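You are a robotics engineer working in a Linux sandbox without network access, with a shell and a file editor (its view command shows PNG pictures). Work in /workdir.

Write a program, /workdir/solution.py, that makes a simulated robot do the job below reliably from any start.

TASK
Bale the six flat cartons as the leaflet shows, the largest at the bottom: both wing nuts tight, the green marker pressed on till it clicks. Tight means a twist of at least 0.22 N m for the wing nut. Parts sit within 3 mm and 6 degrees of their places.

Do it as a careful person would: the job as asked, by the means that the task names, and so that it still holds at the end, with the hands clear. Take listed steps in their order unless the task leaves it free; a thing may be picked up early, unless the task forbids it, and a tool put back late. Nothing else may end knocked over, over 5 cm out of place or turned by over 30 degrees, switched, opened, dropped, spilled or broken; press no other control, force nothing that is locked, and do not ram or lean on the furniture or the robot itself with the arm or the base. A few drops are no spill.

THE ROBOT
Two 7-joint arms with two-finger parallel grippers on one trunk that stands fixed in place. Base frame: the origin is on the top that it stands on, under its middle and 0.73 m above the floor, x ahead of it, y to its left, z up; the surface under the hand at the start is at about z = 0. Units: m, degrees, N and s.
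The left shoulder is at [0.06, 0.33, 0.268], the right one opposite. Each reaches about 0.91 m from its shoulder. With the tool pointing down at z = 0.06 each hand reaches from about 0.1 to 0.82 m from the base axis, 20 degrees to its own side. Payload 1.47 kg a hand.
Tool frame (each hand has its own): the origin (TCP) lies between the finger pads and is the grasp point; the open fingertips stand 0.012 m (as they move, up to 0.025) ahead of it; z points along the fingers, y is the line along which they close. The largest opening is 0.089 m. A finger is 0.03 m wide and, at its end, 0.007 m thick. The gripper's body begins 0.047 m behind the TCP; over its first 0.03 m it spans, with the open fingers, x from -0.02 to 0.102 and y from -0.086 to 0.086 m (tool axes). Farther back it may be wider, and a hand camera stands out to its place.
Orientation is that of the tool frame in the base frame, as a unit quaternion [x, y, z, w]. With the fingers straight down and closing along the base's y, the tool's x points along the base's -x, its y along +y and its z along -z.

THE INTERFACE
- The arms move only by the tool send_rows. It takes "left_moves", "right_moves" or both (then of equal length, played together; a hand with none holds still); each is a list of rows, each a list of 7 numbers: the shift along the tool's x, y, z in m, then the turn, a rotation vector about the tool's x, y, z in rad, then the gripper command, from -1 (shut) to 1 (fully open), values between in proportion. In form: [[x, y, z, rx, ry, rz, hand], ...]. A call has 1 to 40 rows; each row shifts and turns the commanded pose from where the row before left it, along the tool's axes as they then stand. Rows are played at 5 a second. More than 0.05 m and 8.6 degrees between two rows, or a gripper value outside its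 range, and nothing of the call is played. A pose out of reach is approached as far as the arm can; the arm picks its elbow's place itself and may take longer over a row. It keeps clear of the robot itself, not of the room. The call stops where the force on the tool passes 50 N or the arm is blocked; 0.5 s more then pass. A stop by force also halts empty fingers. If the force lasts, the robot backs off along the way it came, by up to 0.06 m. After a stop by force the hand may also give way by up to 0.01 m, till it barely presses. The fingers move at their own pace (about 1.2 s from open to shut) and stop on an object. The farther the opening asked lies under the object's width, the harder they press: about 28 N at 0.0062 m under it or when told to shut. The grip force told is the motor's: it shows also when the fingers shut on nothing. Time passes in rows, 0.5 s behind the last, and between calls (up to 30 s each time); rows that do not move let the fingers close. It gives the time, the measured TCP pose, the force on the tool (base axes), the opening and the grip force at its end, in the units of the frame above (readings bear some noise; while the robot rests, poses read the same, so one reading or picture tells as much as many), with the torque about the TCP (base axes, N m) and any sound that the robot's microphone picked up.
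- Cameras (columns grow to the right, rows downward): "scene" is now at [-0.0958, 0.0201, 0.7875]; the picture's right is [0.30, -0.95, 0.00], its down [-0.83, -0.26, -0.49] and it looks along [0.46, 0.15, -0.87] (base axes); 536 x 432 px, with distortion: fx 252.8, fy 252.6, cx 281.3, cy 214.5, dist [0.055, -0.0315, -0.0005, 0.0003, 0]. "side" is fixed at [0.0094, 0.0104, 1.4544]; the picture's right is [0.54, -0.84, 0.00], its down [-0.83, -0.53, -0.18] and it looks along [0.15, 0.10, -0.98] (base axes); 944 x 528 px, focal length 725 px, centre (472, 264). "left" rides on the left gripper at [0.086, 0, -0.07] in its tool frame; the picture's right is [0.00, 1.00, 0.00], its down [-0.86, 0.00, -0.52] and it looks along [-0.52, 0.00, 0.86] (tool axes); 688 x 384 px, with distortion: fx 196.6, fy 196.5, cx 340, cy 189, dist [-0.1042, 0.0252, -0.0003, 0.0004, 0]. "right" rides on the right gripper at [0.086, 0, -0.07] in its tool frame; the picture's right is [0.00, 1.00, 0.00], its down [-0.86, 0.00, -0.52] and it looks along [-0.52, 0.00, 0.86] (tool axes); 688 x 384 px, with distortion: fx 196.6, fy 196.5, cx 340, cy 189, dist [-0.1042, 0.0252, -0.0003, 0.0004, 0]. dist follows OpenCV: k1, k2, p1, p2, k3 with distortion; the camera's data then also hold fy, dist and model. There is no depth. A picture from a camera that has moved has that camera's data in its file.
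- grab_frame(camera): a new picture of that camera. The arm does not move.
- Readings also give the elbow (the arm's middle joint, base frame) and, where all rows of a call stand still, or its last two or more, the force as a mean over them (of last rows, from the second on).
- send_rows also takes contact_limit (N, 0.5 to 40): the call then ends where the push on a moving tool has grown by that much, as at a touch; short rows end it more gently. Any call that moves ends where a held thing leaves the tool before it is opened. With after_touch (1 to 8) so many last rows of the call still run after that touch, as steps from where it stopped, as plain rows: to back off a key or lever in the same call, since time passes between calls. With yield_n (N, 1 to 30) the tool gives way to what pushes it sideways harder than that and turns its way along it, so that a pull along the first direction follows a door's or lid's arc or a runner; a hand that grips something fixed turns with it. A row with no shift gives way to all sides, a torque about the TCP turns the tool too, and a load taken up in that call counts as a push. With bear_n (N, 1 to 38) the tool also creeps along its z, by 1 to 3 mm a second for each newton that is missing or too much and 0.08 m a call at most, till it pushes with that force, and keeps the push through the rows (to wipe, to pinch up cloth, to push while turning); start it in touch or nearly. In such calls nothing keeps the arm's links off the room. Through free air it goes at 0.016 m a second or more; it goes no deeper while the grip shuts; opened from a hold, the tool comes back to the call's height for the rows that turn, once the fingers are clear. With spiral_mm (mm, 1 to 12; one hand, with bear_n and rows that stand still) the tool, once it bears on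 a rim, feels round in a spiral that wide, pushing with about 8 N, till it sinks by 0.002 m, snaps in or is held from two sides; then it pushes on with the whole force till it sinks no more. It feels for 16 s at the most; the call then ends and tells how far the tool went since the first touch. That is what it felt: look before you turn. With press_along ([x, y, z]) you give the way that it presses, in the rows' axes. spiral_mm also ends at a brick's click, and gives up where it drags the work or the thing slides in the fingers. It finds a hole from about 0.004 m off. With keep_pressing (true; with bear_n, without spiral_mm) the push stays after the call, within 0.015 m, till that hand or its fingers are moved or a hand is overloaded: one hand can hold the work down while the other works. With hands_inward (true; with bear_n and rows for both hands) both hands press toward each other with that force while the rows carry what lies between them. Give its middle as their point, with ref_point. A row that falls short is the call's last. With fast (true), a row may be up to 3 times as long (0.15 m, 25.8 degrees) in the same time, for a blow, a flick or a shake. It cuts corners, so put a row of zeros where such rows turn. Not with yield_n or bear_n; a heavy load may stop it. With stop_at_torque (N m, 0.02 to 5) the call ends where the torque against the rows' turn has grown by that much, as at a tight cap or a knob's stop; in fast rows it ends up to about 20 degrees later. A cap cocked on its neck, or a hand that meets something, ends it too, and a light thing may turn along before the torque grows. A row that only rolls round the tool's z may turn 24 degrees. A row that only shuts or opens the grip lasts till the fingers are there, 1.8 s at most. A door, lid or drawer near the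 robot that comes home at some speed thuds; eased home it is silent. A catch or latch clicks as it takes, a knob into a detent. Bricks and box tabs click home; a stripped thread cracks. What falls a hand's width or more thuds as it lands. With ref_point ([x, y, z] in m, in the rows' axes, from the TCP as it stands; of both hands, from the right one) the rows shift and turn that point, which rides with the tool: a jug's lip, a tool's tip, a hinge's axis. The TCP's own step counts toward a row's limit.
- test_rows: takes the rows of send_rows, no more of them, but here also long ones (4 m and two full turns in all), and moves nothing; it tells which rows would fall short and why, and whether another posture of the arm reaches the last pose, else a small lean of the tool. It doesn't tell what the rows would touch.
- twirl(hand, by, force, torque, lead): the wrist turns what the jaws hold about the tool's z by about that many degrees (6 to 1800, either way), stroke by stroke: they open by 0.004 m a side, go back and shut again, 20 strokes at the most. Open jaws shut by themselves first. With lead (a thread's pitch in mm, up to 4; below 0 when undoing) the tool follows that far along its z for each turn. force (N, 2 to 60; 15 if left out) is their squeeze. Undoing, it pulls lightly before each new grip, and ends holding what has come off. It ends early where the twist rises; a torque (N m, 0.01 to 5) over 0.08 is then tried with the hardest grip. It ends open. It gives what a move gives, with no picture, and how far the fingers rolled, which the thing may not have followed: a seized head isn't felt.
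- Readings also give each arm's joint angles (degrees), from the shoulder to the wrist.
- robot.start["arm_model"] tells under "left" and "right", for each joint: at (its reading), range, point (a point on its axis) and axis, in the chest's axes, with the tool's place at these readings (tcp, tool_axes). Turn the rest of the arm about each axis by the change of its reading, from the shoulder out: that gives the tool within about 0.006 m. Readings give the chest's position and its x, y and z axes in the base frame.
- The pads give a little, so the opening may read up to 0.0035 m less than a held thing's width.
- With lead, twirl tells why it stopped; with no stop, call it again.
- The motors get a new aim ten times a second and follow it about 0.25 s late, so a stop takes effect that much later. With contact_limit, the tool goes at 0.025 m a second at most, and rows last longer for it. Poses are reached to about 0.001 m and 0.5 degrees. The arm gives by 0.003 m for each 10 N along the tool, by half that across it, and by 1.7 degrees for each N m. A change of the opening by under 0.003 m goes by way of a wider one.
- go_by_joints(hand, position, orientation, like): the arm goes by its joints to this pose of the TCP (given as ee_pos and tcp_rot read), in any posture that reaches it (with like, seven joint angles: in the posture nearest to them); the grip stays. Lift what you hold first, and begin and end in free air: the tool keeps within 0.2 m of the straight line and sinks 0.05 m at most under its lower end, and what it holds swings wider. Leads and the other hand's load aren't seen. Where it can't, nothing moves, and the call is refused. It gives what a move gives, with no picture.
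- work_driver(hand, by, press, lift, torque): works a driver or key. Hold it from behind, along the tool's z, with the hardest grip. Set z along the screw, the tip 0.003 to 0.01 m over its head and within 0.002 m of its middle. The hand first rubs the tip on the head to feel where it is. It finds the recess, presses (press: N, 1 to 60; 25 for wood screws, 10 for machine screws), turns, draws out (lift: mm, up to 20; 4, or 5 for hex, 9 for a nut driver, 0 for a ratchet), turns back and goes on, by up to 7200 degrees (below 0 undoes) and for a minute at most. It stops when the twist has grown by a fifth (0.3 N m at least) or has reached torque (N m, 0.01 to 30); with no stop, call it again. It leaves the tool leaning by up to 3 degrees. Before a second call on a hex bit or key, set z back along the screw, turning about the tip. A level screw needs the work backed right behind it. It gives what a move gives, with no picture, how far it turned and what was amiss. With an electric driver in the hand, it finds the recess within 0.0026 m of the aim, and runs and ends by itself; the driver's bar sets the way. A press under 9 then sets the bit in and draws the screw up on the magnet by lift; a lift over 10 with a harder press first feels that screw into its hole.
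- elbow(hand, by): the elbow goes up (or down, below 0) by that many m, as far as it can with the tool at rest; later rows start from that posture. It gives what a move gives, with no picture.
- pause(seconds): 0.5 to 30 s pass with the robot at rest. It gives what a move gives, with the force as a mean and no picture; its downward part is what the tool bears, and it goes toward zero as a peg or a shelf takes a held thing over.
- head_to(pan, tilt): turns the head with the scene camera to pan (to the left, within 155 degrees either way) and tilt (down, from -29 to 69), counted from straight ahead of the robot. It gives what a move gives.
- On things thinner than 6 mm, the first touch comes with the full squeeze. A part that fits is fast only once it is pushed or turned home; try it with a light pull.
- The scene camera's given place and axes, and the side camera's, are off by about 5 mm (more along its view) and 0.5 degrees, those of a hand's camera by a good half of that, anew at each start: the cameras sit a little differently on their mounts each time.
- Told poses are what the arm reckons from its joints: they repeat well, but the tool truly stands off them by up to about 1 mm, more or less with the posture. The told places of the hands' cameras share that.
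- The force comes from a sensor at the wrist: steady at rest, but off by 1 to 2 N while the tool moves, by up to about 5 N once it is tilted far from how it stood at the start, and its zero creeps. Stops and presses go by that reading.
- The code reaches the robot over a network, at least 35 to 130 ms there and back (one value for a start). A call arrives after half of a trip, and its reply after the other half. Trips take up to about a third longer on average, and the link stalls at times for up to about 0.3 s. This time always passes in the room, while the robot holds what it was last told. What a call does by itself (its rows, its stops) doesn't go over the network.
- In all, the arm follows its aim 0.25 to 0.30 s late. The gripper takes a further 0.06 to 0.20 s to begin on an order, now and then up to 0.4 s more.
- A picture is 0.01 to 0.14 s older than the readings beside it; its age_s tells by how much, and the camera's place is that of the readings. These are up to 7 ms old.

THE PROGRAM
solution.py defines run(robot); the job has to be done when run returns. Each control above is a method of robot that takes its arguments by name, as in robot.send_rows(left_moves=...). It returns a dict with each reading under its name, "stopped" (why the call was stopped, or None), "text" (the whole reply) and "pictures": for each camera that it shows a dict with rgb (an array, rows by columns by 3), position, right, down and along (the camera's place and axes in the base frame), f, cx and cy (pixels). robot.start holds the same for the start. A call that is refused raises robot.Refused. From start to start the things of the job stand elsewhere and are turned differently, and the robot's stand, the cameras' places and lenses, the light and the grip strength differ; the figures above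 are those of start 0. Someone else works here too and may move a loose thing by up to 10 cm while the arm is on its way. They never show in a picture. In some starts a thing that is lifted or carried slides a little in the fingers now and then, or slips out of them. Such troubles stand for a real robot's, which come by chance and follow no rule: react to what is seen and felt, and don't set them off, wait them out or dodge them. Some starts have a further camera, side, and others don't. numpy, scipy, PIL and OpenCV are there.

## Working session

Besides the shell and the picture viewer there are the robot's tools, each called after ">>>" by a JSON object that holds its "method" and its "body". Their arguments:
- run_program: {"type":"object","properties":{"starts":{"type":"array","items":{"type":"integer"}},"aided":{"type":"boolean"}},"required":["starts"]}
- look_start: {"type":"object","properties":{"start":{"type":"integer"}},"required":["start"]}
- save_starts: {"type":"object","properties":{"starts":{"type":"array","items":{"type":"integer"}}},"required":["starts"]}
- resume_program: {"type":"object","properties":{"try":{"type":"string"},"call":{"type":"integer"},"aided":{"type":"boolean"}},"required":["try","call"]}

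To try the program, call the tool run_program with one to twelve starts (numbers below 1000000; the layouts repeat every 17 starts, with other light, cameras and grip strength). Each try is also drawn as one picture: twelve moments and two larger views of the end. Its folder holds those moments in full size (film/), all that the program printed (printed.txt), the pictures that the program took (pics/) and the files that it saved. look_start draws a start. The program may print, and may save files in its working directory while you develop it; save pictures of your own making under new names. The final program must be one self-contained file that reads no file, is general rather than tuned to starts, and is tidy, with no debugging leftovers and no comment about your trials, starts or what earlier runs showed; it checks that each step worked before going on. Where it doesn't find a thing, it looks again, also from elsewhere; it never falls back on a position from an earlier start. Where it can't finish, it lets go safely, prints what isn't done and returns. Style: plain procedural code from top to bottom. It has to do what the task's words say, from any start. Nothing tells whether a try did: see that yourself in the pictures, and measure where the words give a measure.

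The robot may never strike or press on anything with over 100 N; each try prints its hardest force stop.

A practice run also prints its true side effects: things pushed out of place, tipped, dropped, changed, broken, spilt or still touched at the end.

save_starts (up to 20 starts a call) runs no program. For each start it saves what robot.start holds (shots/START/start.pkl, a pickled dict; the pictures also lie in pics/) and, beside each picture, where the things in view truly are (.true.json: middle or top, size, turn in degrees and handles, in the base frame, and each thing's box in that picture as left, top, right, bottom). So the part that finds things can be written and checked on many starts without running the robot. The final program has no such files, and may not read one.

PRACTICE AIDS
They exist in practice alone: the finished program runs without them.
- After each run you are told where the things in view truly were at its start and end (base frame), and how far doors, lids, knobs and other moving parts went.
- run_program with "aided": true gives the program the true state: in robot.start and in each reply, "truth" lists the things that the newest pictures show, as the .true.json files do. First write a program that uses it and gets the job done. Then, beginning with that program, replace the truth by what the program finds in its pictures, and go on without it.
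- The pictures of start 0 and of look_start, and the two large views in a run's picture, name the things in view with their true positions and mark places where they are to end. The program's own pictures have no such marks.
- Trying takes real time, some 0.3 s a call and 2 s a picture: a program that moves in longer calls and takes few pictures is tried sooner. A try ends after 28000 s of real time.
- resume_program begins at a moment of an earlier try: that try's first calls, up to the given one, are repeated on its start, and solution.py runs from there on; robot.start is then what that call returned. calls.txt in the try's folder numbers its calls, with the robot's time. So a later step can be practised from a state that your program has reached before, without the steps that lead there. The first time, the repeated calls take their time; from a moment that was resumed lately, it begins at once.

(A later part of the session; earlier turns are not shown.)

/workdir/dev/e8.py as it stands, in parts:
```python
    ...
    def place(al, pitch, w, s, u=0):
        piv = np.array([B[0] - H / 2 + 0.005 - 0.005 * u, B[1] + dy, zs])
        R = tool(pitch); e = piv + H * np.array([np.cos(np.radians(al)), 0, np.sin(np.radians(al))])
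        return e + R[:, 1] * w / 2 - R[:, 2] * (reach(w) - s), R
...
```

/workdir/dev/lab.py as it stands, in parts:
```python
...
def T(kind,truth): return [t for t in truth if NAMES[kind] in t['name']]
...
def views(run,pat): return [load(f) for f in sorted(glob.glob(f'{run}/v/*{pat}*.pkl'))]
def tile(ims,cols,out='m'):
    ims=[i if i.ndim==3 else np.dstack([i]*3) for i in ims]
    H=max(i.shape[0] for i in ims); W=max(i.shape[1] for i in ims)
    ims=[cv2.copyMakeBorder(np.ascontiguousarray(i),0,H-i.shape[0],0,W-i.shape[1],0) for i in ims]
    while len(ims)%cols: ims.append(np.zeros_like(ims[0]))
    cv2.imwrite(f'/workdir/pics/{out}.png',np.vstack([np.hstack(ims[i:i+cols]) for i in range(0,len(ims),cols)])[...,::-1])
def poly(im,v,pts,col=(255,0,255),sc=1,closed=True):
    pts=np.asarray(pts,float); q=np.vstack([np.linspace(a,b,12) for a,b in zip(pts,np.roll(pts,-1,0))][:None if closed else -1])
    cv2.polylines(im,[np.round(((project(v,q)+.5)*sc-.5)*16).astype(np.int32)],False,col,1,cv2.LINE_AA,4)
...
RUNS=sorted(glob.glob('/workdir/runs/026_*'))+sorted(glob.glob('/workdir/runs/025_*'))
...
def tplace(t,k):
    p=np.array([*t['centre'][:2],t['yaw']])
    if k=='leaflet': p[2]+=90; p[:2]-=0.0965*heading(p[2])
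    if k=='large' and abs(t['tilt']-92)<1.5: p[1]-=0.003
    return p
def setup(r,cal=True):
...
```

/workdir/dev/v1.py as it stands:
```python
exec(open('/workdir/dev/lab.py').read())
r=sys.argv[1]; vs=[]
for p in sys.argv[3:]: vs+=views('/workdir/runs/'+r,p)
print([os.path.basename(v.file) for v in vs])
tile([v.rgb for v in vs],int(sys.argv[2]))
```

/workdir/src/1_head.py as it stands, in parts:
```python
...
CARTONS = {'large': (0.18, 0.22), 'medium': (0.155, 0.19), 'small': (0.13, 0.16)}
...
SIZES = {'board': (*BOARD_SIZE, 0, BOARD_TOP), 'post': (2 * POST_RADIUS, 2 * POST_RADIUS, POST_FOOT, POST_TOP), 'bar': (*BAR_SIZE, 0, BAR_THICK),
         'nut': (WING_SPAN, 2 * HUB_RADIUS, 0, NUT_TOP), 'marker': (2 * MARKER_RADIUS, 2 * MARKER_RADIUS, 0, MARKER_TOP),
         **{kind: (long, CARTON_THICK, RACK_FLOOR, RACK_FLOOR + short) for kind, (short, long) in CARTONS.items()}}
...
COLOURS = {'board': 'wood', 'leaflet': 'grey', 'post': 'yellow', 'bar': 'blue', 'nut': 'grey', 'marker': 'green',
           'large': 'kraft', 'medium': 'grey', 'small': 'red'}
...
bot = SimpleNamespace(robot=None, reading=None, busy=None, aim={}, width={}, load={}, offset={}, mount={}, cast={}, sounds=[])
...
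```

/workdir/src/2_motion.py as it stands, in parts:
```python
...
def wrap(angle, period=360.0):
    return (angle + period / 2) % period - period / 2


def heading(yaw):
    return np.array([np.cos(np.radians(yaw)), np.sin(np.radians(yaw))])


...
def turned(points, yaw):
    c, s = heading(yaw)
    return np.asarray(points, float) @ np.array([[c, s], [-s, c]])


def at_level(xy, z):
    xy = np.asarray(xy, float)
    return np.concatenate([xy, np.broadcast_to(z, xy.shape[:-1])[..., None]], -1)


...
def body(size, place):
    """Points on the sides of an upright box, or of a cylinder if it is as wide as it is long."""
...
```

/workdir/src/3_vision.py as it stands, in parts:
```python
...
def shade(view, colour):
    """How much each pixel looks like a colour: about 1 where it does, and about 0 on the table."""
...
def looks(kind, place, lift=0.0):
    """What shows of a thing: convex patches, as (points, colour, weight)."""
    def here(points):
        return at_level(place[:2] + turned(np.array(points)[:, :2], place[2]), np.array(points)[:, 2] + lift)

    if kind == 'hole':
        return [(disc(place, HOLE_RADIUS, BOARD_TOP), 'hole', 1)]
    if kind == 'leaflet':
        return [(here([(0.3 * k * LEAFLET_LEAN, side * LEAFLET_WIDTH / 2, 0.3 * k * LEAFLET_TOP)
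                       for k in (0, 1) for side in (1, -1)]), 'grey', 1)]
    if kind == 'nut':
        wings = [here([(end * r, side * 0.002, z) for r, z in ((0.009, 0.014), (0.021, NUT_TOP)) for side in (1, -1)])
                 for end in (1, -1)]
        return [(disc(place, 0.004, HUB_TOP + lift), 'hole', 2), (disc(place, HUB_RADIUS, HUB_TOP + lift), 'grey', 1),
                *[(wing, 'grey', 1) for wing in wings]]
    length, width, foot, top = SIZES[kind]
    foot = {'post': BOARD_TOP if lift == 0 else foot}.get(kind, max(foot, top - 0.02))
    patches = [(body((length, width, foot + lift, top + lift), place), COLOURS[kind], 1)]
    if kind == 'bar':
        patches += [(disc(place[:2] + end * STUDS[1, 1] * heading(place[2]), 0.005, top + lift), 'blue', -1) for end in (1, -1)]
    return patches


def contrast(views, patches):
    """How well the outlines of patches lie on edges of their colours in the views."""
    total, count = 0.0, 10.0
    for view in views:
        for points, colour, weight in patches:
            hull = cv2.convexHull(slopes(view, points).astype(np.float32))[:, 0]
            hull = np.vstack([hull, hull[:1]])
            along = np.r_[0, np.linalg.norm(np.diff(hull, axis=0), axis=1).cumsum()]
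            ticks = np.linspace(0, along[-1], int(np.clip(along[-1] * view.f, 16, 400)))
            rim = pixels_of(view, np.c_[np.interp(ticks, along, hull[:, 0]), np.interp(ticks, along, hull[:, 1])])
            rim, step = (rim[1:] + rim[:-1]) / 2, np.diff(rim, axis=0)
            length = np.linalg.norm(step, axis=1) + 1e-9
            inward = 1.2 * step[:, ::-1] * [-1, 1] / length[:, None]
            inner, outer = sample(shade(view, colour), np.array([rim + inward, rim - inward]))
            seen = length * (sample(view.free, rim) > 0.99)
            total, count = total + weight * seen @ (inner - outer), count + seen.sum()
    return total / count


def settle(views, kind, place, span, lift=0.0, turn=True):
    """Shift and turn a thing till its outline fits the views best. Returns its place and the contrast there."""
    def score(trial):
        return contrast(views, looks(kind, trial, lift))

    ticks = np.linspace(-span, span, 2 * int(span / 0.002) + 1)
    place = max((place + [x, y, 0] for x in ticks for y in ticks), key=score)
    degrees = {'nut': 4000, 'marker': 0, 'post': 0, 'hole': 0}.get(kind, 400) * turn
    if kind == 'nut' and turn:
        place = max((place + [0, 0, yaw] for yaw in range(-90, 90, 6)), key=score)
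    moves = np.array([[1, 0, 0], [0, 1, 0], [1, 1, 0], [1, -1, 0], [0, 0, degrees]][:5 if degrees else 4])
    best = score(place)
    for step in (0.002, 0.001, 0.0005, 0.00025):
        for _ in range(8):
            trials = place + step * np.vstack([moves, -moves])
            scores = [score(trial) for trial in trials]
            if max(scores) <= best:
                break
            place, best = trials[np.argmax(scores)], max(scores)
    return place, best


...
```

View /workdir/pics/m.png

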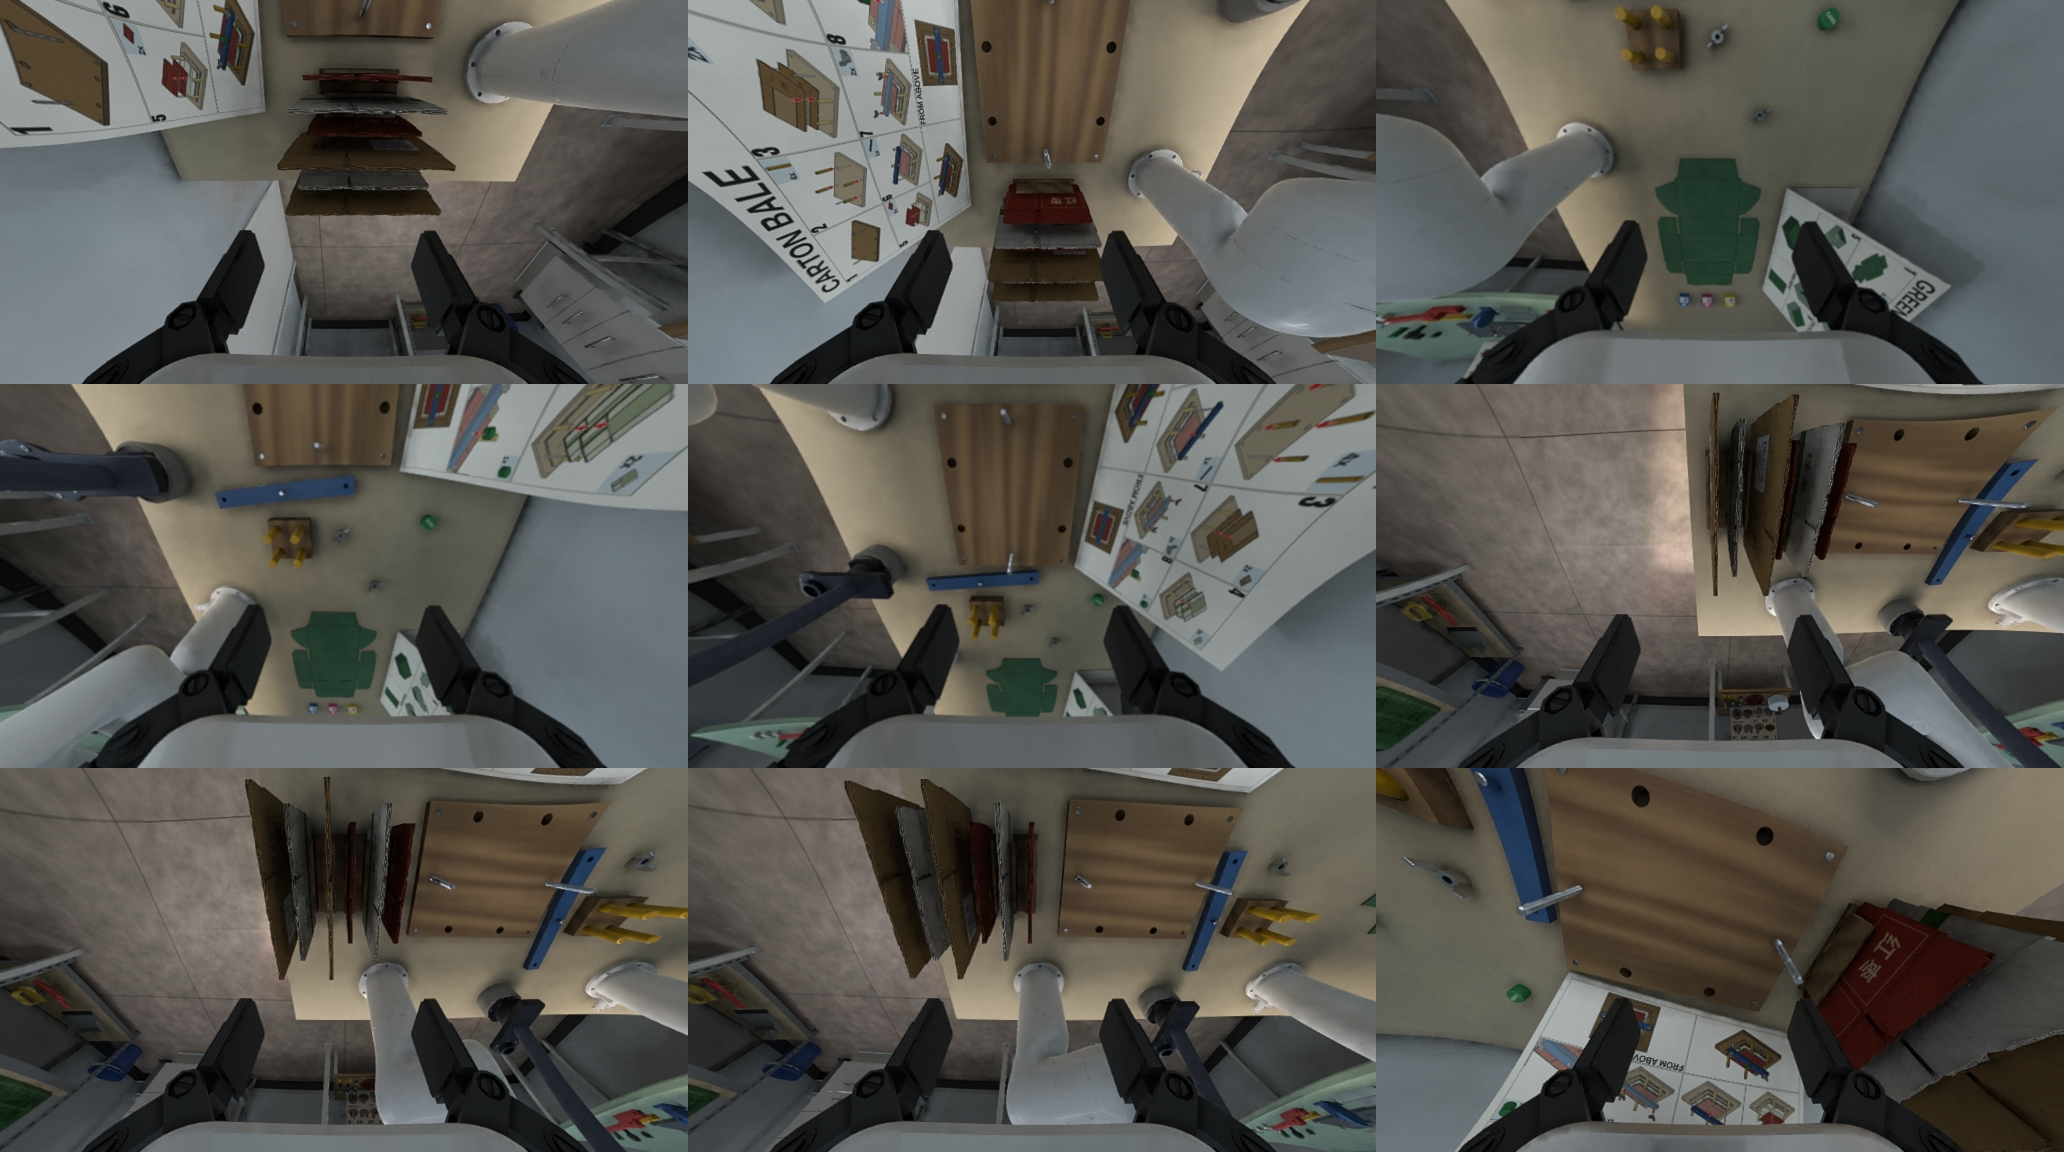

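```bash
cd /workdir && cat > dev/t3.py <<'E'
exec(open('/workdir/dev/lab.py').read())
rng=np.random.default_rng(0)
res={}
for r in RUNS[int(sys.argv[1])::2]:
    vs,rk,tr,B,bs=setup(r)
    for v in views(r,'take_'):
        k=v.file.split('take_')[1][:-4]
        v.place[:2]-=bot.offset[v.hand][:2]
        t=min(T(k,v.truth),key=lambda t:np.linalg.norm(np.array(t['centre'][:2])-v.place[:2]),default=None)
        if t is None: print('none',v.file); continue
        tp=tplace(t,k)*[1,1,k not in('post','marker')]
        t0=time.time()
        p,s=settle([v],k,tp+[*rng.normal(0,.003,2),rng.normal(0,1.5)*(k not in('post','marker'))],0.010)
        d=p-tp; loc=turned(d[:2],-v.place[3])*1000
        print(k,r[-7:],os.path.basename(v.file)[:3],v.hand[0],int(v.place[3]),'s %.2f'%s,'loc',loc.round(1),'yaw %.1f'%wrap(d[2],180),'tilt',t['tilt'],'%.1fs'%(time.time()-t0))
E
(python dev/t3.py 0 > /tmp/a0 & python dev/t3.py 1 > /tmp/a1; wait); cat /tmp/a0 /tmp/a1 | sort | awk '{k=$1; $1=""; print k,$0}' | grep -v '^post' | cut -c1-80; cat /tmp/a0 /tmp/a1 | grep '^post' | awk '{print $7,$9,$10,$11}' | tr '\n' ';'
```

```text
bar  _start2 042 l -178 s 0.47 loc [-0.1 -0.3] yaw -0.5 tilt 0 0.1s
bar  start11 040 r -175 s 0.44 loc [-0.2 0.5] yaw 0.3 tilt 0 0.1s
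bar  start18 019 l 173 s 0.39 loc [-0.6 -0.4] yaw -0.1 tilt 0 0.1s
bar  start19 019 l 0 s 0.54 loc [ 0. -0.2] yaw -0.7 tilt 0 0.1s
bar  start20 019 l 177 s 0.40 loc [-0.6 0.4] yaw -0.4 tilt 0 0.1s
bar  start21 019 r 177 s 0.37 loc [-0.3 -0.4] yaw -0.4 tilt 0 0.1s
bar  start22 019 l -10 s 0.46 loc [-0.6 -0.7] yaw -0.6 tilt 0 0.2s
bar  start23 019 l 108 s 0.38 loc [ 1.2 -0. ] yaw 0.8 tilt 0 0.1s
bar  start24 019 l -177 s 0.48 loc [-0.5 0.5] yaw -0.2 tilt 0 0.1s
bar  start25 019 l -173 s 0.40 loc [ 0.1 -0.1] yaw -0.4 tilt 0 0.1s
bar  start26 019 l -179 s 0.43 loc [-0.4 0.4] yaw -0.3 tilt 0 0.1s
bar  start27 019 l -178 s 0.37 loc [-0.3 0.5] yaw -0.3 tilt 0 0.2s
large  _start2 024 l 179 s 0.40 loc [ 8.5 -1.1] yaw -0.2 tilt 92 0.1s
large  _start2 027 l 179 s 0.42 loc [ 3. -1.4] yaw -0.7 tilt 92 0.1s
large  _start6 022 l 180 s 0.42 loc [ 2.7 -1.1] yaw -0.2 tilt 92 0.1s
large  start11 022 l 179 s 0.34 loc [ 2.6 -0.2] yaw 0.3 tilt 92 0.1s
large  start11 025 l 180 s 0.27 loc [11.5 -1. ] yaw -0.3 tilt 92 0.1s
large  start19 023 l 180 s 0.39 loc [ 3. -0.3] yaw -0.8 tilt 92 0.1s
large  start19 024 l -179 s 0.24 loc [24.3 -0.2] yaw 0.9 tilt 92 0.1s
large  start20 023 l 176 s 0.26 loc [3.9 1.4] yaw 0.0 tilt 92 0.1s
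large  start20 024 l -179 s 0.36 loc [ 4.3 -2.2] yaw -0.5 tilt 92 0.1s
large  start22 023 l 176 s 0.40 loc [ 3.7 -1.2] yaw -0.7 tilt 92 0.1s
large  start22 024 l 178 s 0.21 loc [12.9 -2. ] yaw 1.5 tilt 92 0.1s
large  start23 023 l 179 s 0.23 loc [ 3.3 -0.2] yaw 0.3 tilt 92 0.1s
large  start23 024 l 178 s 0.21 loc [13.7 -1.8] yaw 1.0 tilt 92 0.1s
large  start24 023 l 178 s 0.40 loc [ 2.6 -0.2] yaw -0.2 tilt 92 0.1s
large  start24 024 l 177 s 0.39 loc [ 2.4 -0.6] yaw -0.2 tilt 92 0.1s
large  start25 023 l -177 s 0.39 loc [ 3.5 -1.1] yaw -0.8 tilt 92 0.1s
large  start25 024 l -178 s 0.40 loc [16.2 -1.8] yaw -0.5 tilt 92 0.1s
large  start26 023 l 179 s 0.37 loc [ 3.1 -0.5] yaw -0.9 tilt 92 0.1s
large  start26 024 l 179 s 0.40 loc [ 3.4 -0.5] yaw -0.6 tilt 92 0.1s
large  start27 023 l 178 s 0.28 loc [3.7 1.3] yaw -0.5 tilt 92 0.1s
large  start27 024 l 177 s 0.31 loc [3.8 1.3] yaw -0.8 tilt 92 0.1s
marker  start11 046 r 119 s 0.52 loc [0. 0.2] yaw 0.0 tilt 0 0.0s
marker  start19 022 r 75 s 0.57 loc [-0.6 0.3] yaw 0.0 tilt 0 0.0s
marker  start20 022 l 119 s 0.50 loc [ 0.4 -0.4] yaw 0.0 tilt 0 0.0s
marker  start22 022 l 13 s 0.63 loc [-0.2 -0.5] yaw 0.0 tilt 0 0.0s
marker  start23 022 l 73 s 0.50 loc [1.3 0.9] yaw 0.0 tilt 0 0.0s
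marker  start24 022 r 136 s 0.51 loc [1.1 1.2] yaw 0.0 tilt 0 0.0s
marker  start25 022 r 120 s 0.50 loc [-0.2 0.6] yaw 0.0 tilt 0 0.0s
marker  start26 022 r 105 s 0.56 loc [0.3 0.3] yaw 0.0 tilt 0 0.0s
marker  start27 022 l 28 s 0.56 loc [ 0. -0.5] yaw 0.0 tilt 0 0.0s
medium  _start2 030 l -180 s 0.27 loc [13.3 2.2] yaw 1.3 tilt 90 0.1s
medium  _start2 033 l 179 s 0.45 loc [1.9 0. ] yaw -0.6 tilt 90 0.1s
medium  start11 028 l 179 s 0.51 loc [ 2.3 -0.2] yaw 0.2 tilt 90 0.1s
medium  start11 031 l 180 s 0.56 loc [2.2 0.5] yaw 0.5 tilt 90 0.1s
medium  start19 025 l -178 s 0.39 loc [0.8 0.6] yaw -0.6 tilt 90 0.1s
medium  start20 025 l -177 s 0.32 loc [ 1.3 -1. ] yaw -0.3 tilt 90 0.1s
medium  start22 025 l 180 s 0.33 loc [ 2. -0.7] yaw -0.7 tilt 90 0.1s
medium  start23 025 l 177 s 0.32 loc [7.7 0.5] yaw 1.2 tilt 90 0.1s
medium  start24 025 l -178 s 0.42 loc [1.7 0.9] yaw 0.5 tilt 90 0.1s
medium  start25 025 l 176 s 0.36 loc [2.1 2.4] yaw 0.6 tilt 90 0.1s
medium  start26 025 l 178 s 0.34 loc [1.3 0.4] yaw -0.3 tilt 90 0.1s
medium  start27 025 l 177 s 0.34 loc [1.8 2.1] yaw -0.2 tilt 90 0.1s
nut  _start2 044 r 95 s 0.97 loc [0.4 0.8] yaw -0.3 tilt 0 0.1s
nut  _start2 047 r 84 s 0.88 loc [ 0.5 -0. ] yaw 0.8 tilt 0 0.1s
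nut  start11 042 r 92 s 0.65 loc [-0.3 -0.4] yaw 0.6 tilt 0 0.1s
nut  start11 044 l 42 s 0.68 loc [-0.3 0.3] yaw 0.8 tilt 0 0.1s
nut  start19 020 l 87 s 0.55 loc [-0.7 0.4] yaw -0.5 tilt 0 0.1s
nut  start19 021 r 94 s 0.77 loc [-0.3 0.8] yaw -0.2 tilt 0 0.1s
nut  start20 020 l 150 s 0.55 loc [ 0.6 -0.1] yaw -0.2 tilt 0 0.1s
nut  start20 021 l 146 s 0.49 loc [ 1.3 -0.3] yaw -0.5 tilt 0 0.1s
nut  start21 020 r -90 s 0.61 loc [1.1 0.1] yaw -1.1 tilt 0 0.1s
nut  start22 020 l 52 s 0.71 loc [0.6 0.3] yaw -0.5 tilt 0 0.1s
nut  start22 021 l 71 s 0.78 loc [1.1 0.5] yaw -1.0 tilt 0 0.1s
nut  start23 020 l 148 s 0.52 loc [ 1.8 -1.7] yaw -1.0 tilt 0 0.1s
nut  start23 021 l 118 s 0.48 loc [ 2.3 -1.5] yaw -0.4 tilt 0 0.1s
nut  start24 020 l 105 s 0.95 loc [0.4 0.5] yaw 0.3 tilt 0 0.1s
nut  start24 021 l 30 s 0.71 loc [ 0.2 -0.3] yaw -0.6 tilt 0 0.1s
nut  start25 020 r -98 s 0.73 loc [ 1.3 -0.4] yaw 0.5 tilt 0 0.1s
nut  start25 021 r -152 s 0.83 loc [ 1. -0.5] yaw 0.4 tilt 0 0.1s
nut  start26 020 l 82 s 0.80 loc [ 0.7 -0.2] yaw 0.1 tilt 0 0.1s
nut  start26 021 r -133 s 0.71 loc [0.5 0.2] yaw 0.3 tilt 0 0.1s
nut  start27 020 l 111 s 0.58 loc [-0. -0.2] yaw 0.7 tilt 0 0.1s
nut  start27 021 l 77 s 0.61 loc [ 0.4 -0.3] yaw -0.9 tilt 0 0.1s
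small  _start2 036 l 179 s 0.37 loc [19. -1.1] yaw -0.8 tilt 90 0.1s
small  _start2 039 l -179 s 0.39 loc [ 3.1 -0.7] yaw -1.0 tilt 90 0.1s
small  start11 034 l 179 s 0.33 loc [22.1 1.8] yaw 1.2 tilt 90 0.1s
small  start11 037 l 180 s 0.38 loc [ 2.6 -0.3] yaw -0.5 tilt 90 0.1s
small  start19 026 l -179 s 0.35 loc [-0.9 1.4] yaw 0.1 tilt 90 0.1s
small  start20 026 l 179 s 0.37 loc [-0.3 0.4] yaw -0.1 tilt 90 0.1s
small  start22 026 l -177 s 0.39 loc [-1.7 0.1] yaw -0.0 tilt 90 0.1s
small  start23 026 l 177 s 0.33 loc [ 0.7 -0.2] yaw 1.6 tilt 90 0.1s
small  start24 026 l 178 s 0.44 loc [-2.7 0.2] yaw -0.7 tilt 90 0.1s
small  start25 026 l -177 s 0.39 loc [ 0.6 -0.4] yaw -0.7 tilt 90 0.1s
small  start26 026 l -179 s 0.40 loc [-1.2 -0.3] yaw -0.7 tilt 90 0.1s
small  start27 026 l 179 s 0.35 loc [-2.4 0.8] yaw 0.6 tilt 90 0.1s
0.41 [-0.2 0. ];0.49 [-0.3 -0.5] yaw;0.50 [1.2 0.7] yaw;0.48 [0.3 0.1] yaw;0.40 [1.3 0.8] yaw;0.37 [ 1.8 -0.;0.38 [ 0.8 -0.;0.40 [ 0.4 -0.6];0.48 [1. 0.6] yaw;0.49 [1.1 0.2] yaw;0.41 [ 0.8 -0.1];0.45 [1.3 0.7] yaw;0.42 [-2.1 0.5] yaw;0.49 [-0.9 1.8] yaw;0.41 [ 0.7 -0.1];0.55 [-1.4 0.5] yaw;0.39 [0.2 1.4] yaw;0.46 [-0.8 1.7] yaw;0.36 [ 0.9 -0.7];0.36 [1.5 1. ];0.42 [ 1.4 -0.1];0.39 [ 1.8 -0.8];0.46 [1.2 0.2] yaw;0.39 [0.7 0.3] yaw;0.41 [0.9 0.2] yaw;0.42 [1.6 0.8] yaw;0.48 [2.7 0.7] yaw;0.47 [ 0.5 -0.1];0.45 [1. 0.3] yaw;0.49 [0.7 0.3] yaw;0.48 [0.7 0.2] yaw;0.55 [0.5 1.1] yaw;0.49 [ 1.3 -0.;0.59 [-0.3 0.8] yaw;
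```

```bash
cd /workdir && cat > dev/v2.py <<'E'
exec(open('/workdir/dev/lab.py').read())
ims=[]
for r,n in (('026_start19','024'),('026_start22','024'),('025_start2','036'),('025_start2','030'),('026_start24','023'),('026_start24','026')):
    r='/workdir/runs/'+r; vs,rk,tr,B,bs=setup(r)
    v=views(r,n+'_take')[0]; k=v.file.split('take_')[1][:-4]
    t=min(T(k,v.truth),key=lambda t:np.linalg.norm(np.array(t['centre'][:2])-v.place[:2])); tp=tplace(t,k)
    im=v.rgb.copy(); L,W,f,top=SIZES[k]
    poly(im,v,at_level(tp[:2]+turned(np.array([[1,1],[1,-1],[-1,-1],[-1,1]])*[L/2,W/2],tp[2]),top))
    ims.append(im[:300,200:490]); print(k,t)
tile([cv2.resize(i,None,fx=2,fy=2,interpolation=cv2.INTER_CUBIC) for i in ims],3)
E
python dev/v2.py
```

```text
large {'name': 'large flat carton', 'centre': [0.315, 0.472, 0.098], 'size': [0.22, 0.18, 0.007], 'yaw': 0.0, 'tilt': 92, 'foot_top_z': [0.008, 0.188]}
large {'name': 'large flat carton', 'centre': [0.315, 0.472, 0.098], 'size': [0.22, 0.18, 0.007], 'yaw': 0.0, 'tilt': 92, 'foot_top_z': [0.008, 0.188]}
small {'name': 'small flat carton', 'centre': [0.315, 0.306, 0.073], 'size': [0.16, 0.13, 0.007], 'yaw': 0.0, 'tilt': 90, 'foot_top_z': [0.008, 0.138]}
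medium {'name': 'medium flat carton', 'centre': [0.315, 0.34, 0.086], 'size': [0.19, 0.155, 0.007], 'yaw': 0.0, 'tilt': 90, 'foot_top_z': [0.008, 0.163]}
large {'name': 'large flat carton', 'centre': [0.315, 0.404, 0.098], 'size': [0.22, 0.18, 0.007], 'yaw': 0.0, 'tilt': 92, 'foot_top_z': [0.008, 0.188]}
small {'name': 'small flat carton', 'centre': [0.315, 0.306, 0.073], 'size': [0.16, 0.13, 0.007], 'yaw': 0.0, 'tilt': 90, 'foot_top_z': [0.008, 0.138]}
```

View /workdir/pics/m.png

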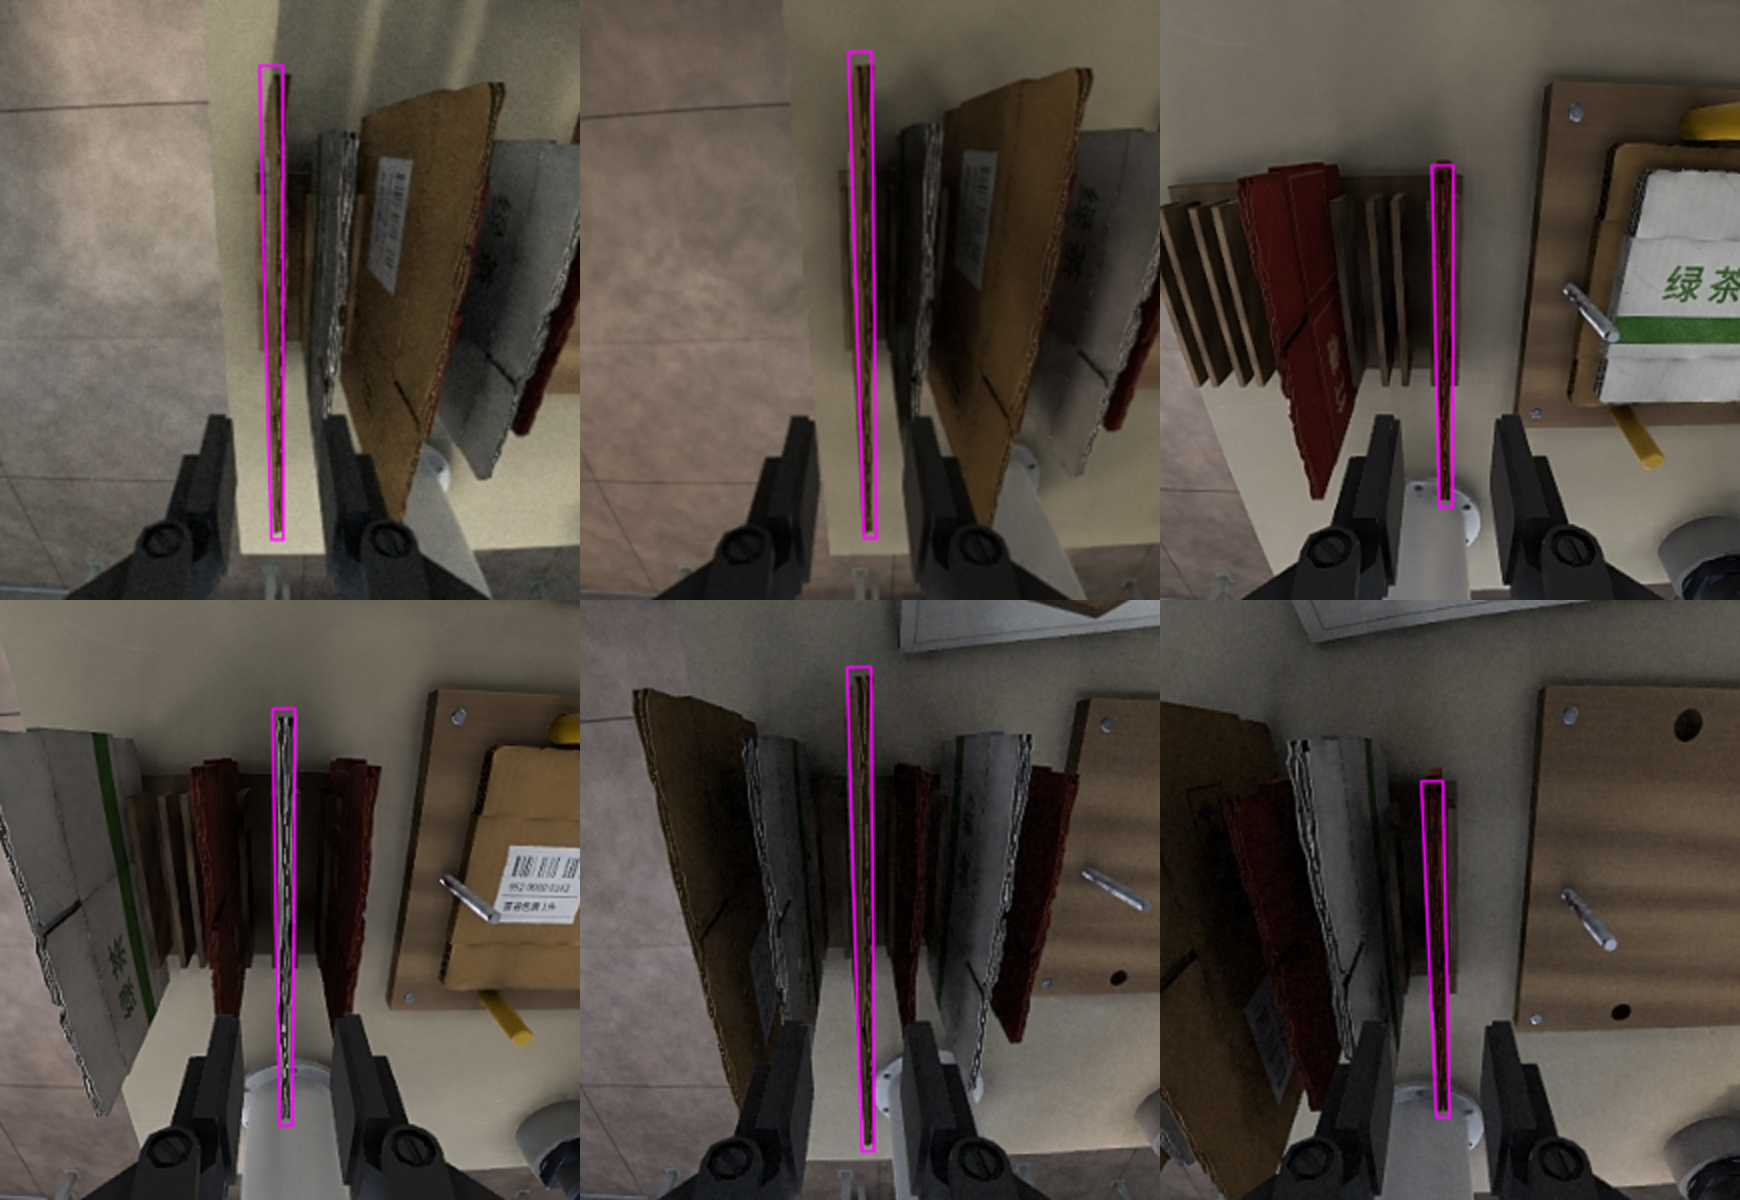

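```bash
cd /workdir && python - <<'E'
s=open('src/3_vision.py').read()
s=s.replace('''    """How well the outlines of patches lie on edges of their colours in the views."""''','''    """How well the outlines of patches lie on edges of their colours in the views: summed, and per pixel."""''')
s=s.replace("    return total / count\n","    return total, total / count\n")
s=s.replace("        return contrast(views, looks(kind, trial, lift))\n","        return contrast(views, looks(kind, trial, lift))[0]\n")
s=s.replace("    return place, best\n","    return place, contrast(views, looks(kind, place, lift))[1]\n")
s=s.replace("    patches = [(body((length, width, foot + lift, top + lift), place)","    patches = [(body((length - 0.005 * (kind in CARTONS), width, foot + lift, top + lift), place)")
open('src/3_vision.py','w').write(s)
E
cat > dev/summ.py <<'E'
import sys,re,numpy as np,collections
np.set_printoptions(precision=2,suppress=True,linewidth=200)
D=collections.defaultdict(list)
for l in sys.stdin:
    m=re.match(r'(\w+) (\S+) (\d+) .* s (\S+) loc \[\s*(\S+)\s+(\S+?)\s*\] yaw (\S+)',l)
    if m: D[m[1]].append([float(m[i]) for i in (4,5,6,7)])
    else: print(l.rstrip())
for k,a in D.items():
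    a=np.array(a); print(k,len(a),'mean',a.mean(0),'sd',a.std(0),'min',a.min(0),'max',a.max(0))
E
(python dev/t3.py 0 > /tmp/a0 & python dev/t3.py 1 > /tmp/a1; wait); cat /tmp/a0 /tmp/a1 | python dev/summ.py
```

```text
post 34 mean [0.45 0.7  0.34 0.  ] sd [0.06 0.95 0.61 0.  ] min [ 0.36 -2.1  -0.8   0.  ] max [0.59 2.7  1.8  0.  ]
bar 12 mean [ 0.43 -0.32 -0.01 -0.23] sd [0.05 0.47 0.43 0.38] min [ 0.37 -0.9  -0.8  -0.7 ] max [0.54 0.9  0.5  0.6 ]
nut 21 mean [ 0.69  0.56 -0.08 -0.27] sd [0.14 0.71 0.62 0.7 ] min [ 0.48 -0.7  -1.7  -1.5 ] max [0.97 2.3  0.8  0.8 ]
marker 9 mean [0.54 0.27 0.2  0.  ] sd [0.04 0.6  0.56 0.  ] min [ 0.5 -0.6 -0.6  0. ] max [0.63 1.3  1.   0.  ]
large 21 mean [ 0.33 -2.04 -0.63 -0.21] sd [0.08 4.12 1.11 0.76] min [  0.16 -15.8   -2.6   -1.  ] max [0.42 1.5  1.2  2.1 ]
medium 12 mean [ 0.39 -0.73  0.54  0.15] sd [0.08 2.46 0.96 0.74] min [ 0.28 -5.5  -1.1  -0.8 ] max [0.57 6.1  2.   1.8 ]
small 12 mean [ 0.39 -3.57  0.22  0.03] sd [0.03 0.93 0.57 0.67] min [ 0.33 -5.2  -0.6  -0.9 ] max [ 0.45 -1.9   1.4   1.3 ]
```

```bash
cd /workdir && cat /tmp/a0 /tmp/a1 | grep -E '^(large|medium)' | sort | awk '{print $1,$2,$3,$7,$9,$10,$11,$12,$13}' | cut -c1-60; cat > dev/v3.py <<'E'
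exec(open('/workdir/dev/lab.py').read())
ims=[]
for r,n in (('026_start19','024'),('026_start22','024'),('026_start23','024'),('026_start23','025'),('025_start2','030'),('026_start20','023')):
    r='/workdir/runs/'+r; vs,rk,tr,B,bs=setup(r)
    v=views(r,n+'_take')[0]; k=v.file.split('take_')[1][:-4]
    ims.append(v.rgb[:300,280:410]); ims.append(np.dstack([((shade(v,COLOURS[k])[:300,280:410]+.5)*150).clip(0,255).astype(np.uint8)]*3))
tile([cv2.resize(i,None,fx=1.5,fy=1.5,interpolation=cv2.INTER_CUBIC) for i in ims],6)
E
python dev/v3.py
```

```text
large _start2 024 0.40 [-5.3 -1.4] yaw -0.6 tilt
large _start2 027 0.42 [ 0.5 -1.4] yaw -0.7
large _start6 022 0.42 [ 0.2 -1.3] yaw -0.4
large start11 022 0.32 [-5.9 -0.3] yaw 0.3 tilt
large start11 025 0.27 [-4.5 -1. ] yaw -0.1
large start19 023 0.37 [-3.7 -0.3] yaw -0.8 tilt
large start19 024 0.29 [-4.2 0.9] yaw -1.0 tilt
large start20 023 0.27 [1.4 1.2] yaw 0.1 tilt
large start20 024 0.36 [ 1.5 -2.1] yaw -0.4
large start22 023 0.41 [ 1. -1.6] yaw -0.8
large start22 024 0.19 [-3.9 -2.6] yaw 1.6 tilt
large start23 023 0.24 [ 0.5 -0.2] yaw 0.2
large start23 024 0.24 [0.6 0.4] yaw 0.0 tilt
large start24 023 0.16 [-15.8 -2.1] yaw 2.1 tilt
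large start24 024 0.37 [-5.6 -1. ] yaw -0.2
large start25 023 0.39 [ 1. -1.] yaw -0.8
large start25 024 0.40 [ 0.9 -1.3] yaw -0.7
large start26 023 0.35 [-4.7 -0.3] yaw -0.9 tilt
large start26 024 0.40 [ 0.9 -0.3] yaw -0.5
large start27 023 0.28 [1. 1.2] yaw -0.2 tilt
large start27 024 0.31 [1.3 1.2] yaw -0.6 tilt
medium _start2 030 0.28 [6.1 1.7] yaw 1.1 tilt
medium _start2 033 0.45 [-0.9 -0.3] yaw -0.8 tilt
medium start11 028 0.52 [-0.4 -0.2] yaw 0.2 tilt
medium start11 031 0.57 [-0.3 0.5] yaw 0.5 tilt
medium start19 025 0.40 [-2. 0.7] yaw -0.6 tilt
medium start20 025 0.33 [-1.4 -1.1] yaw -0.5 tilt
medium start22 025 0.33 [-0.8 -0.7] yaw -0.7 tilt
medium start23 025 0.31 [-1. 0.6] yaw 1.8 tilt
medium start24 025 0.41 [-5.5 0.7] yaw 0.2 tilt
medium start25 025 0.37 [-0.4 2. ] yaw 0.6
medium start26 025 0.35 [-1.5 0.6] yaw -0.1 tilt
medium start27 025 0.34 [-0.7 2. ] yaw 0.1
```

View /workdir/pics/m.png

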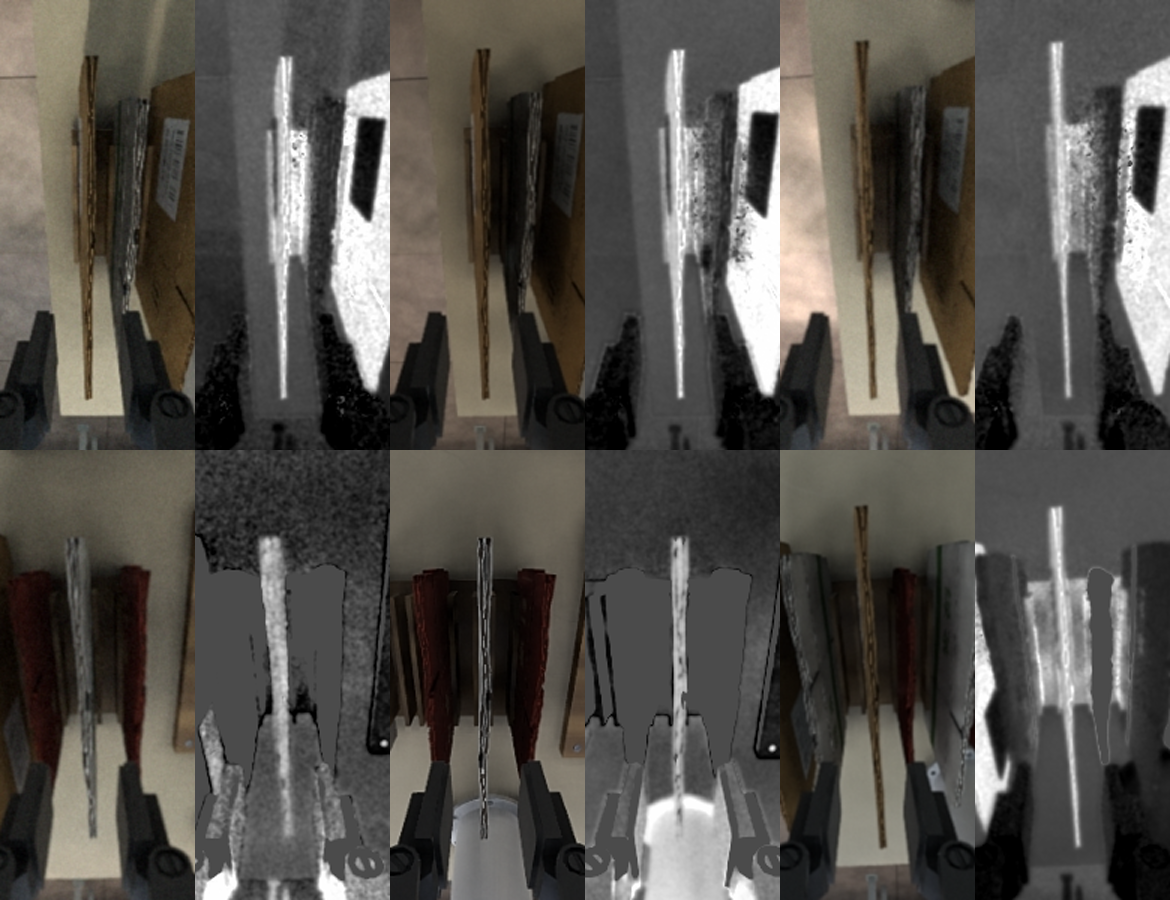

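```bash
cd /workdir && python - <<'E'
s=open('src/3_vision.py').read()
s=s.replace("""    return patches


def contrast""","""    if kind in CARTONS:
        patches += [(body((0.01, width, top - 0.002, top), place + np.r_[end * (length / 2 - 0.008) * heading(place[2]), 0]),
                     COLOURS[kind], 4) for end in (1, -1)]
    return patches


def contrast""")
a=s.index("    ticks = np.linspace(-span, span"); b=s.index("    return place, contrast(")
s=s[:a]+'''    degrees = {'nut': 4000, 'marker': 0, 'post': 0, 'hole': 0}.get(kind, 400) * turn
    moves = np.array([[1, 0, 0], [0, 1, 0], [1, 1, 0], [1, -1, 0], [0, 0, degrees]][:5 if degrees else 4])
    ticks = np.linspace(-span, span, 2 * int(span / 0.002) + 1)
    for _ in range(2 if degrees else 1):
        place = max((place + [x, y, 0] for x in ticks for y in ticks), key=score)
        if degrees:
            place = max((place + [0, 0, yaw] for yaw in degrees * np.linspace(-0.0225, 0.0225, 31)), key=score)
        for step in (0.002, 0.001, 0.0005, 0.00025):
            for _ in range(8):
                last, place = place, max([place, *(place + step * np.vstack([moves, -moves]))], key=score)
                if place is last:
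                    break
'''+s[b:]
open('src/3_vision.py','w').write(s)
E
(python dev/t3.py 0 > /tmp/a0 & python dev/t3.py 1 > /tmp/a1; wait); cat /tmp/a0 /tmp/a1 | python dev/summ.py; cat /tmp/a0 | awk '{print $1,$NF}' | sort -u | tr '\n' ' '
```

```text
post 34 mean [0.45 0.7  0.34 0.  ] sd [0.06 0.95 0.61 0.  ] min [ 0.36 -2.1  -0.8   0.  ] max [0.59 2.7  1.8  0.  ]
bar 12 mean [ 0.43 -0.32  0.   -0.23] sd [0.05 0.47 0.4  0.36] min [ 0.37 -0.9  -0.8  -0.7 ] max [0.54 0.9  0.5  0.6 ]
nut 21 mean [ 0.69  0.56 -0.08 -0.27] sd [0.14 0.71 0.62 0.7 ] min [ 0.48 -0.7  -1.7  -1.5 ] max [0.97 2.3  0.8  0.8 ]
marker 9 mean [0.54 0.27 0.2  0.  ] sd [0.04 0.6  0.56 0.  ] min [ 0.5 -0.6 -0.6  0. ] max [0.63 1.3  1.   0.  ]
large 21 mean [ 0.43  0.2   0.   -0.13] sd [0.11 0.54 2.04 1.13] min [ 0.26 -0.6  -4.9  -3.  ] max [0.58 1.3  4.3  2.4 ]
medium 12 mean [ 0.49 -1.07  0.58  0.18] sd [0.09 0.49 1.13 0.61] min [ 0.36 -2.2  -0.7  -0.8 ] max [ 0.68 -0.2   3.2   1.3 ]
small 12 mean [ 0.54 -4.12  0.23  0.1 ] sd [0.05 0.92 0.56 0.56] min [ 0.45 -5.5  -0.6  -0.9 ] max [ 0.6 -2.3  1.4  1.2]
bar 0.3s large 0.3s large 0.4s marker 0.0s medium 0.3s medium 0.4s nut 0.2s nut 0.3s post 0.0s post 0.1s small 0.3s small 0.4s 
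```

```bash
cd /workdir && sed -i 's/body((0.01, width, top - 0.002, top), place + np.r_\[end \* (length \/ 2 - 0.008)/body((0.004, 0.02, top, top), place + np.r_[end * (length \/ 2 - 0.005)/; s/COLOURS\[kind\], 4) for end/COLOURS[kind], 4) for end/' src/3_vision.py && (python dev/t3.py 0 > /tmp/a0 & python dev/t3.py 1 > /tmp/a1; wait); cat /tmp/a0 /tmp/a1 | python dev/summ.py | tail -3;  cat /tmp/a0 /tmp/a1 | grep -E '^(large)' | sort | awk '{print $2,$3,$7,$9,$10,$11,$12,$13}' | cut -c1-60
```

```text
large 21 mean [ 0.31  0.28 -0.48 -0.42] sd [0.05 0.54 0.94 0.37] min [ 0.21 -0.6  -2.1  -1.  ] max [0.36 1.3  1.2  0.3 ]
medium 12 mean [ 0.35 -1.04  0.52  0.09] sd [0.06 0.52 1.   0.6 ] min [ 0.29 -2.2  -1.1  -0.8 ] max [ 0.49 -0.2   2.4   1.1 ]
small 12 mean [ 0.32 -3.87  0.22 -0.01] sd [0.03 2.21 0.61 0.7 ] min [ 0.26 -7.   -0.6  -0.9 ] max [ 0.39 -0.4   1.4   1.2 ]
_start2 024 0.36 [-0.5 -1.4] yaw -0.6 tilt
_start2 027 0.36 [ 0. -1.4] yaw -0.7
_start6 022 0.36 [-0.3 -1.1] yaw -0.3 tilt
start11 022 0.29 [-0.4 -0.3] yaw 0.3 tilt
start11 025 0.25 [ 0. -1.] yaw -0.1
start19 023 0.34 [ 0.3 -0.3] yaw -0.8
start19 024 0.27 [-0.2 0.9] yaw -1.0 tilt
start20 023 0.24 [1. 0.9] yaw 0.0 tilt
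start20 024 0.31 [ 1.3 -2.1] yaw -0.4
start22 023 0.36 [ 0.8 -1.7] yaw -0.8
start22 024 0.30 [ 0.8 -1.2] yaw -0.8
start23 023 0.21 [ 0.3 -0.2] yaw 0.3
start23 024 0.22 [0.4 0.4] yaw 0.0 tilt
start24 023 0.35 [-0.4 -0.2] yaw -0.2 tilt
start24 024 0.33 [-0.6 -0.8] yaw -0.2 tilt
start25 023 0.35 [ 0.5 -1. ] yaw
start25 024 0.35 [ 0.4 -1.3] yaw -0.7
start26 023 0.33 [ 0.1 -0.3] yaw -0.8
start26 024 0.35 [ 0.6 -0.3] yaw -0.5
start27 023 0.25 [0.7 1.2] yaw -0.2 tilt
start27 024 0.28 [1. 1.2] yaw -0.6 tilt
```

```bash
cd /workdir
cat > dev/v4.py <<'E'
exec(open('/workdir/dev/lab.py').read())
vs=views('/workdir/runs/025_start11','fit_')[2:]+views('/workdir/runs/025_start2','fit_')[2:]
print([os.path.basename(v.file) for v in vs])
tile([cv2.resize(v.rgb[60:384,200:480],None,fx=1.2,fy=1.2,interpolation=cv2.INTER_CUBIC) for v in vs],6)
E
python dev/v4.py
```

```text
['019_fit_leftpost.pkl', '021_fit_leftpost.pkl', '041_fit_rightbar.pkl', '043_fit_rightnut.pkl', '045_fit_leftnut.pkl', '047_fit_rightmarker.pkl', '018_fit_leftpost.pkl', '019_fit_leftpost.pkl', '021_fit_leftpost.pkl', '023_fit_leftpost.pkl', '043_fit_leftbar.pkl', '045_fit_rightnut.pkl', '046_fit_rightnut.pkl', '048_fit_rightnut.pkl', '049_fit_rightnut.pkl']
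```

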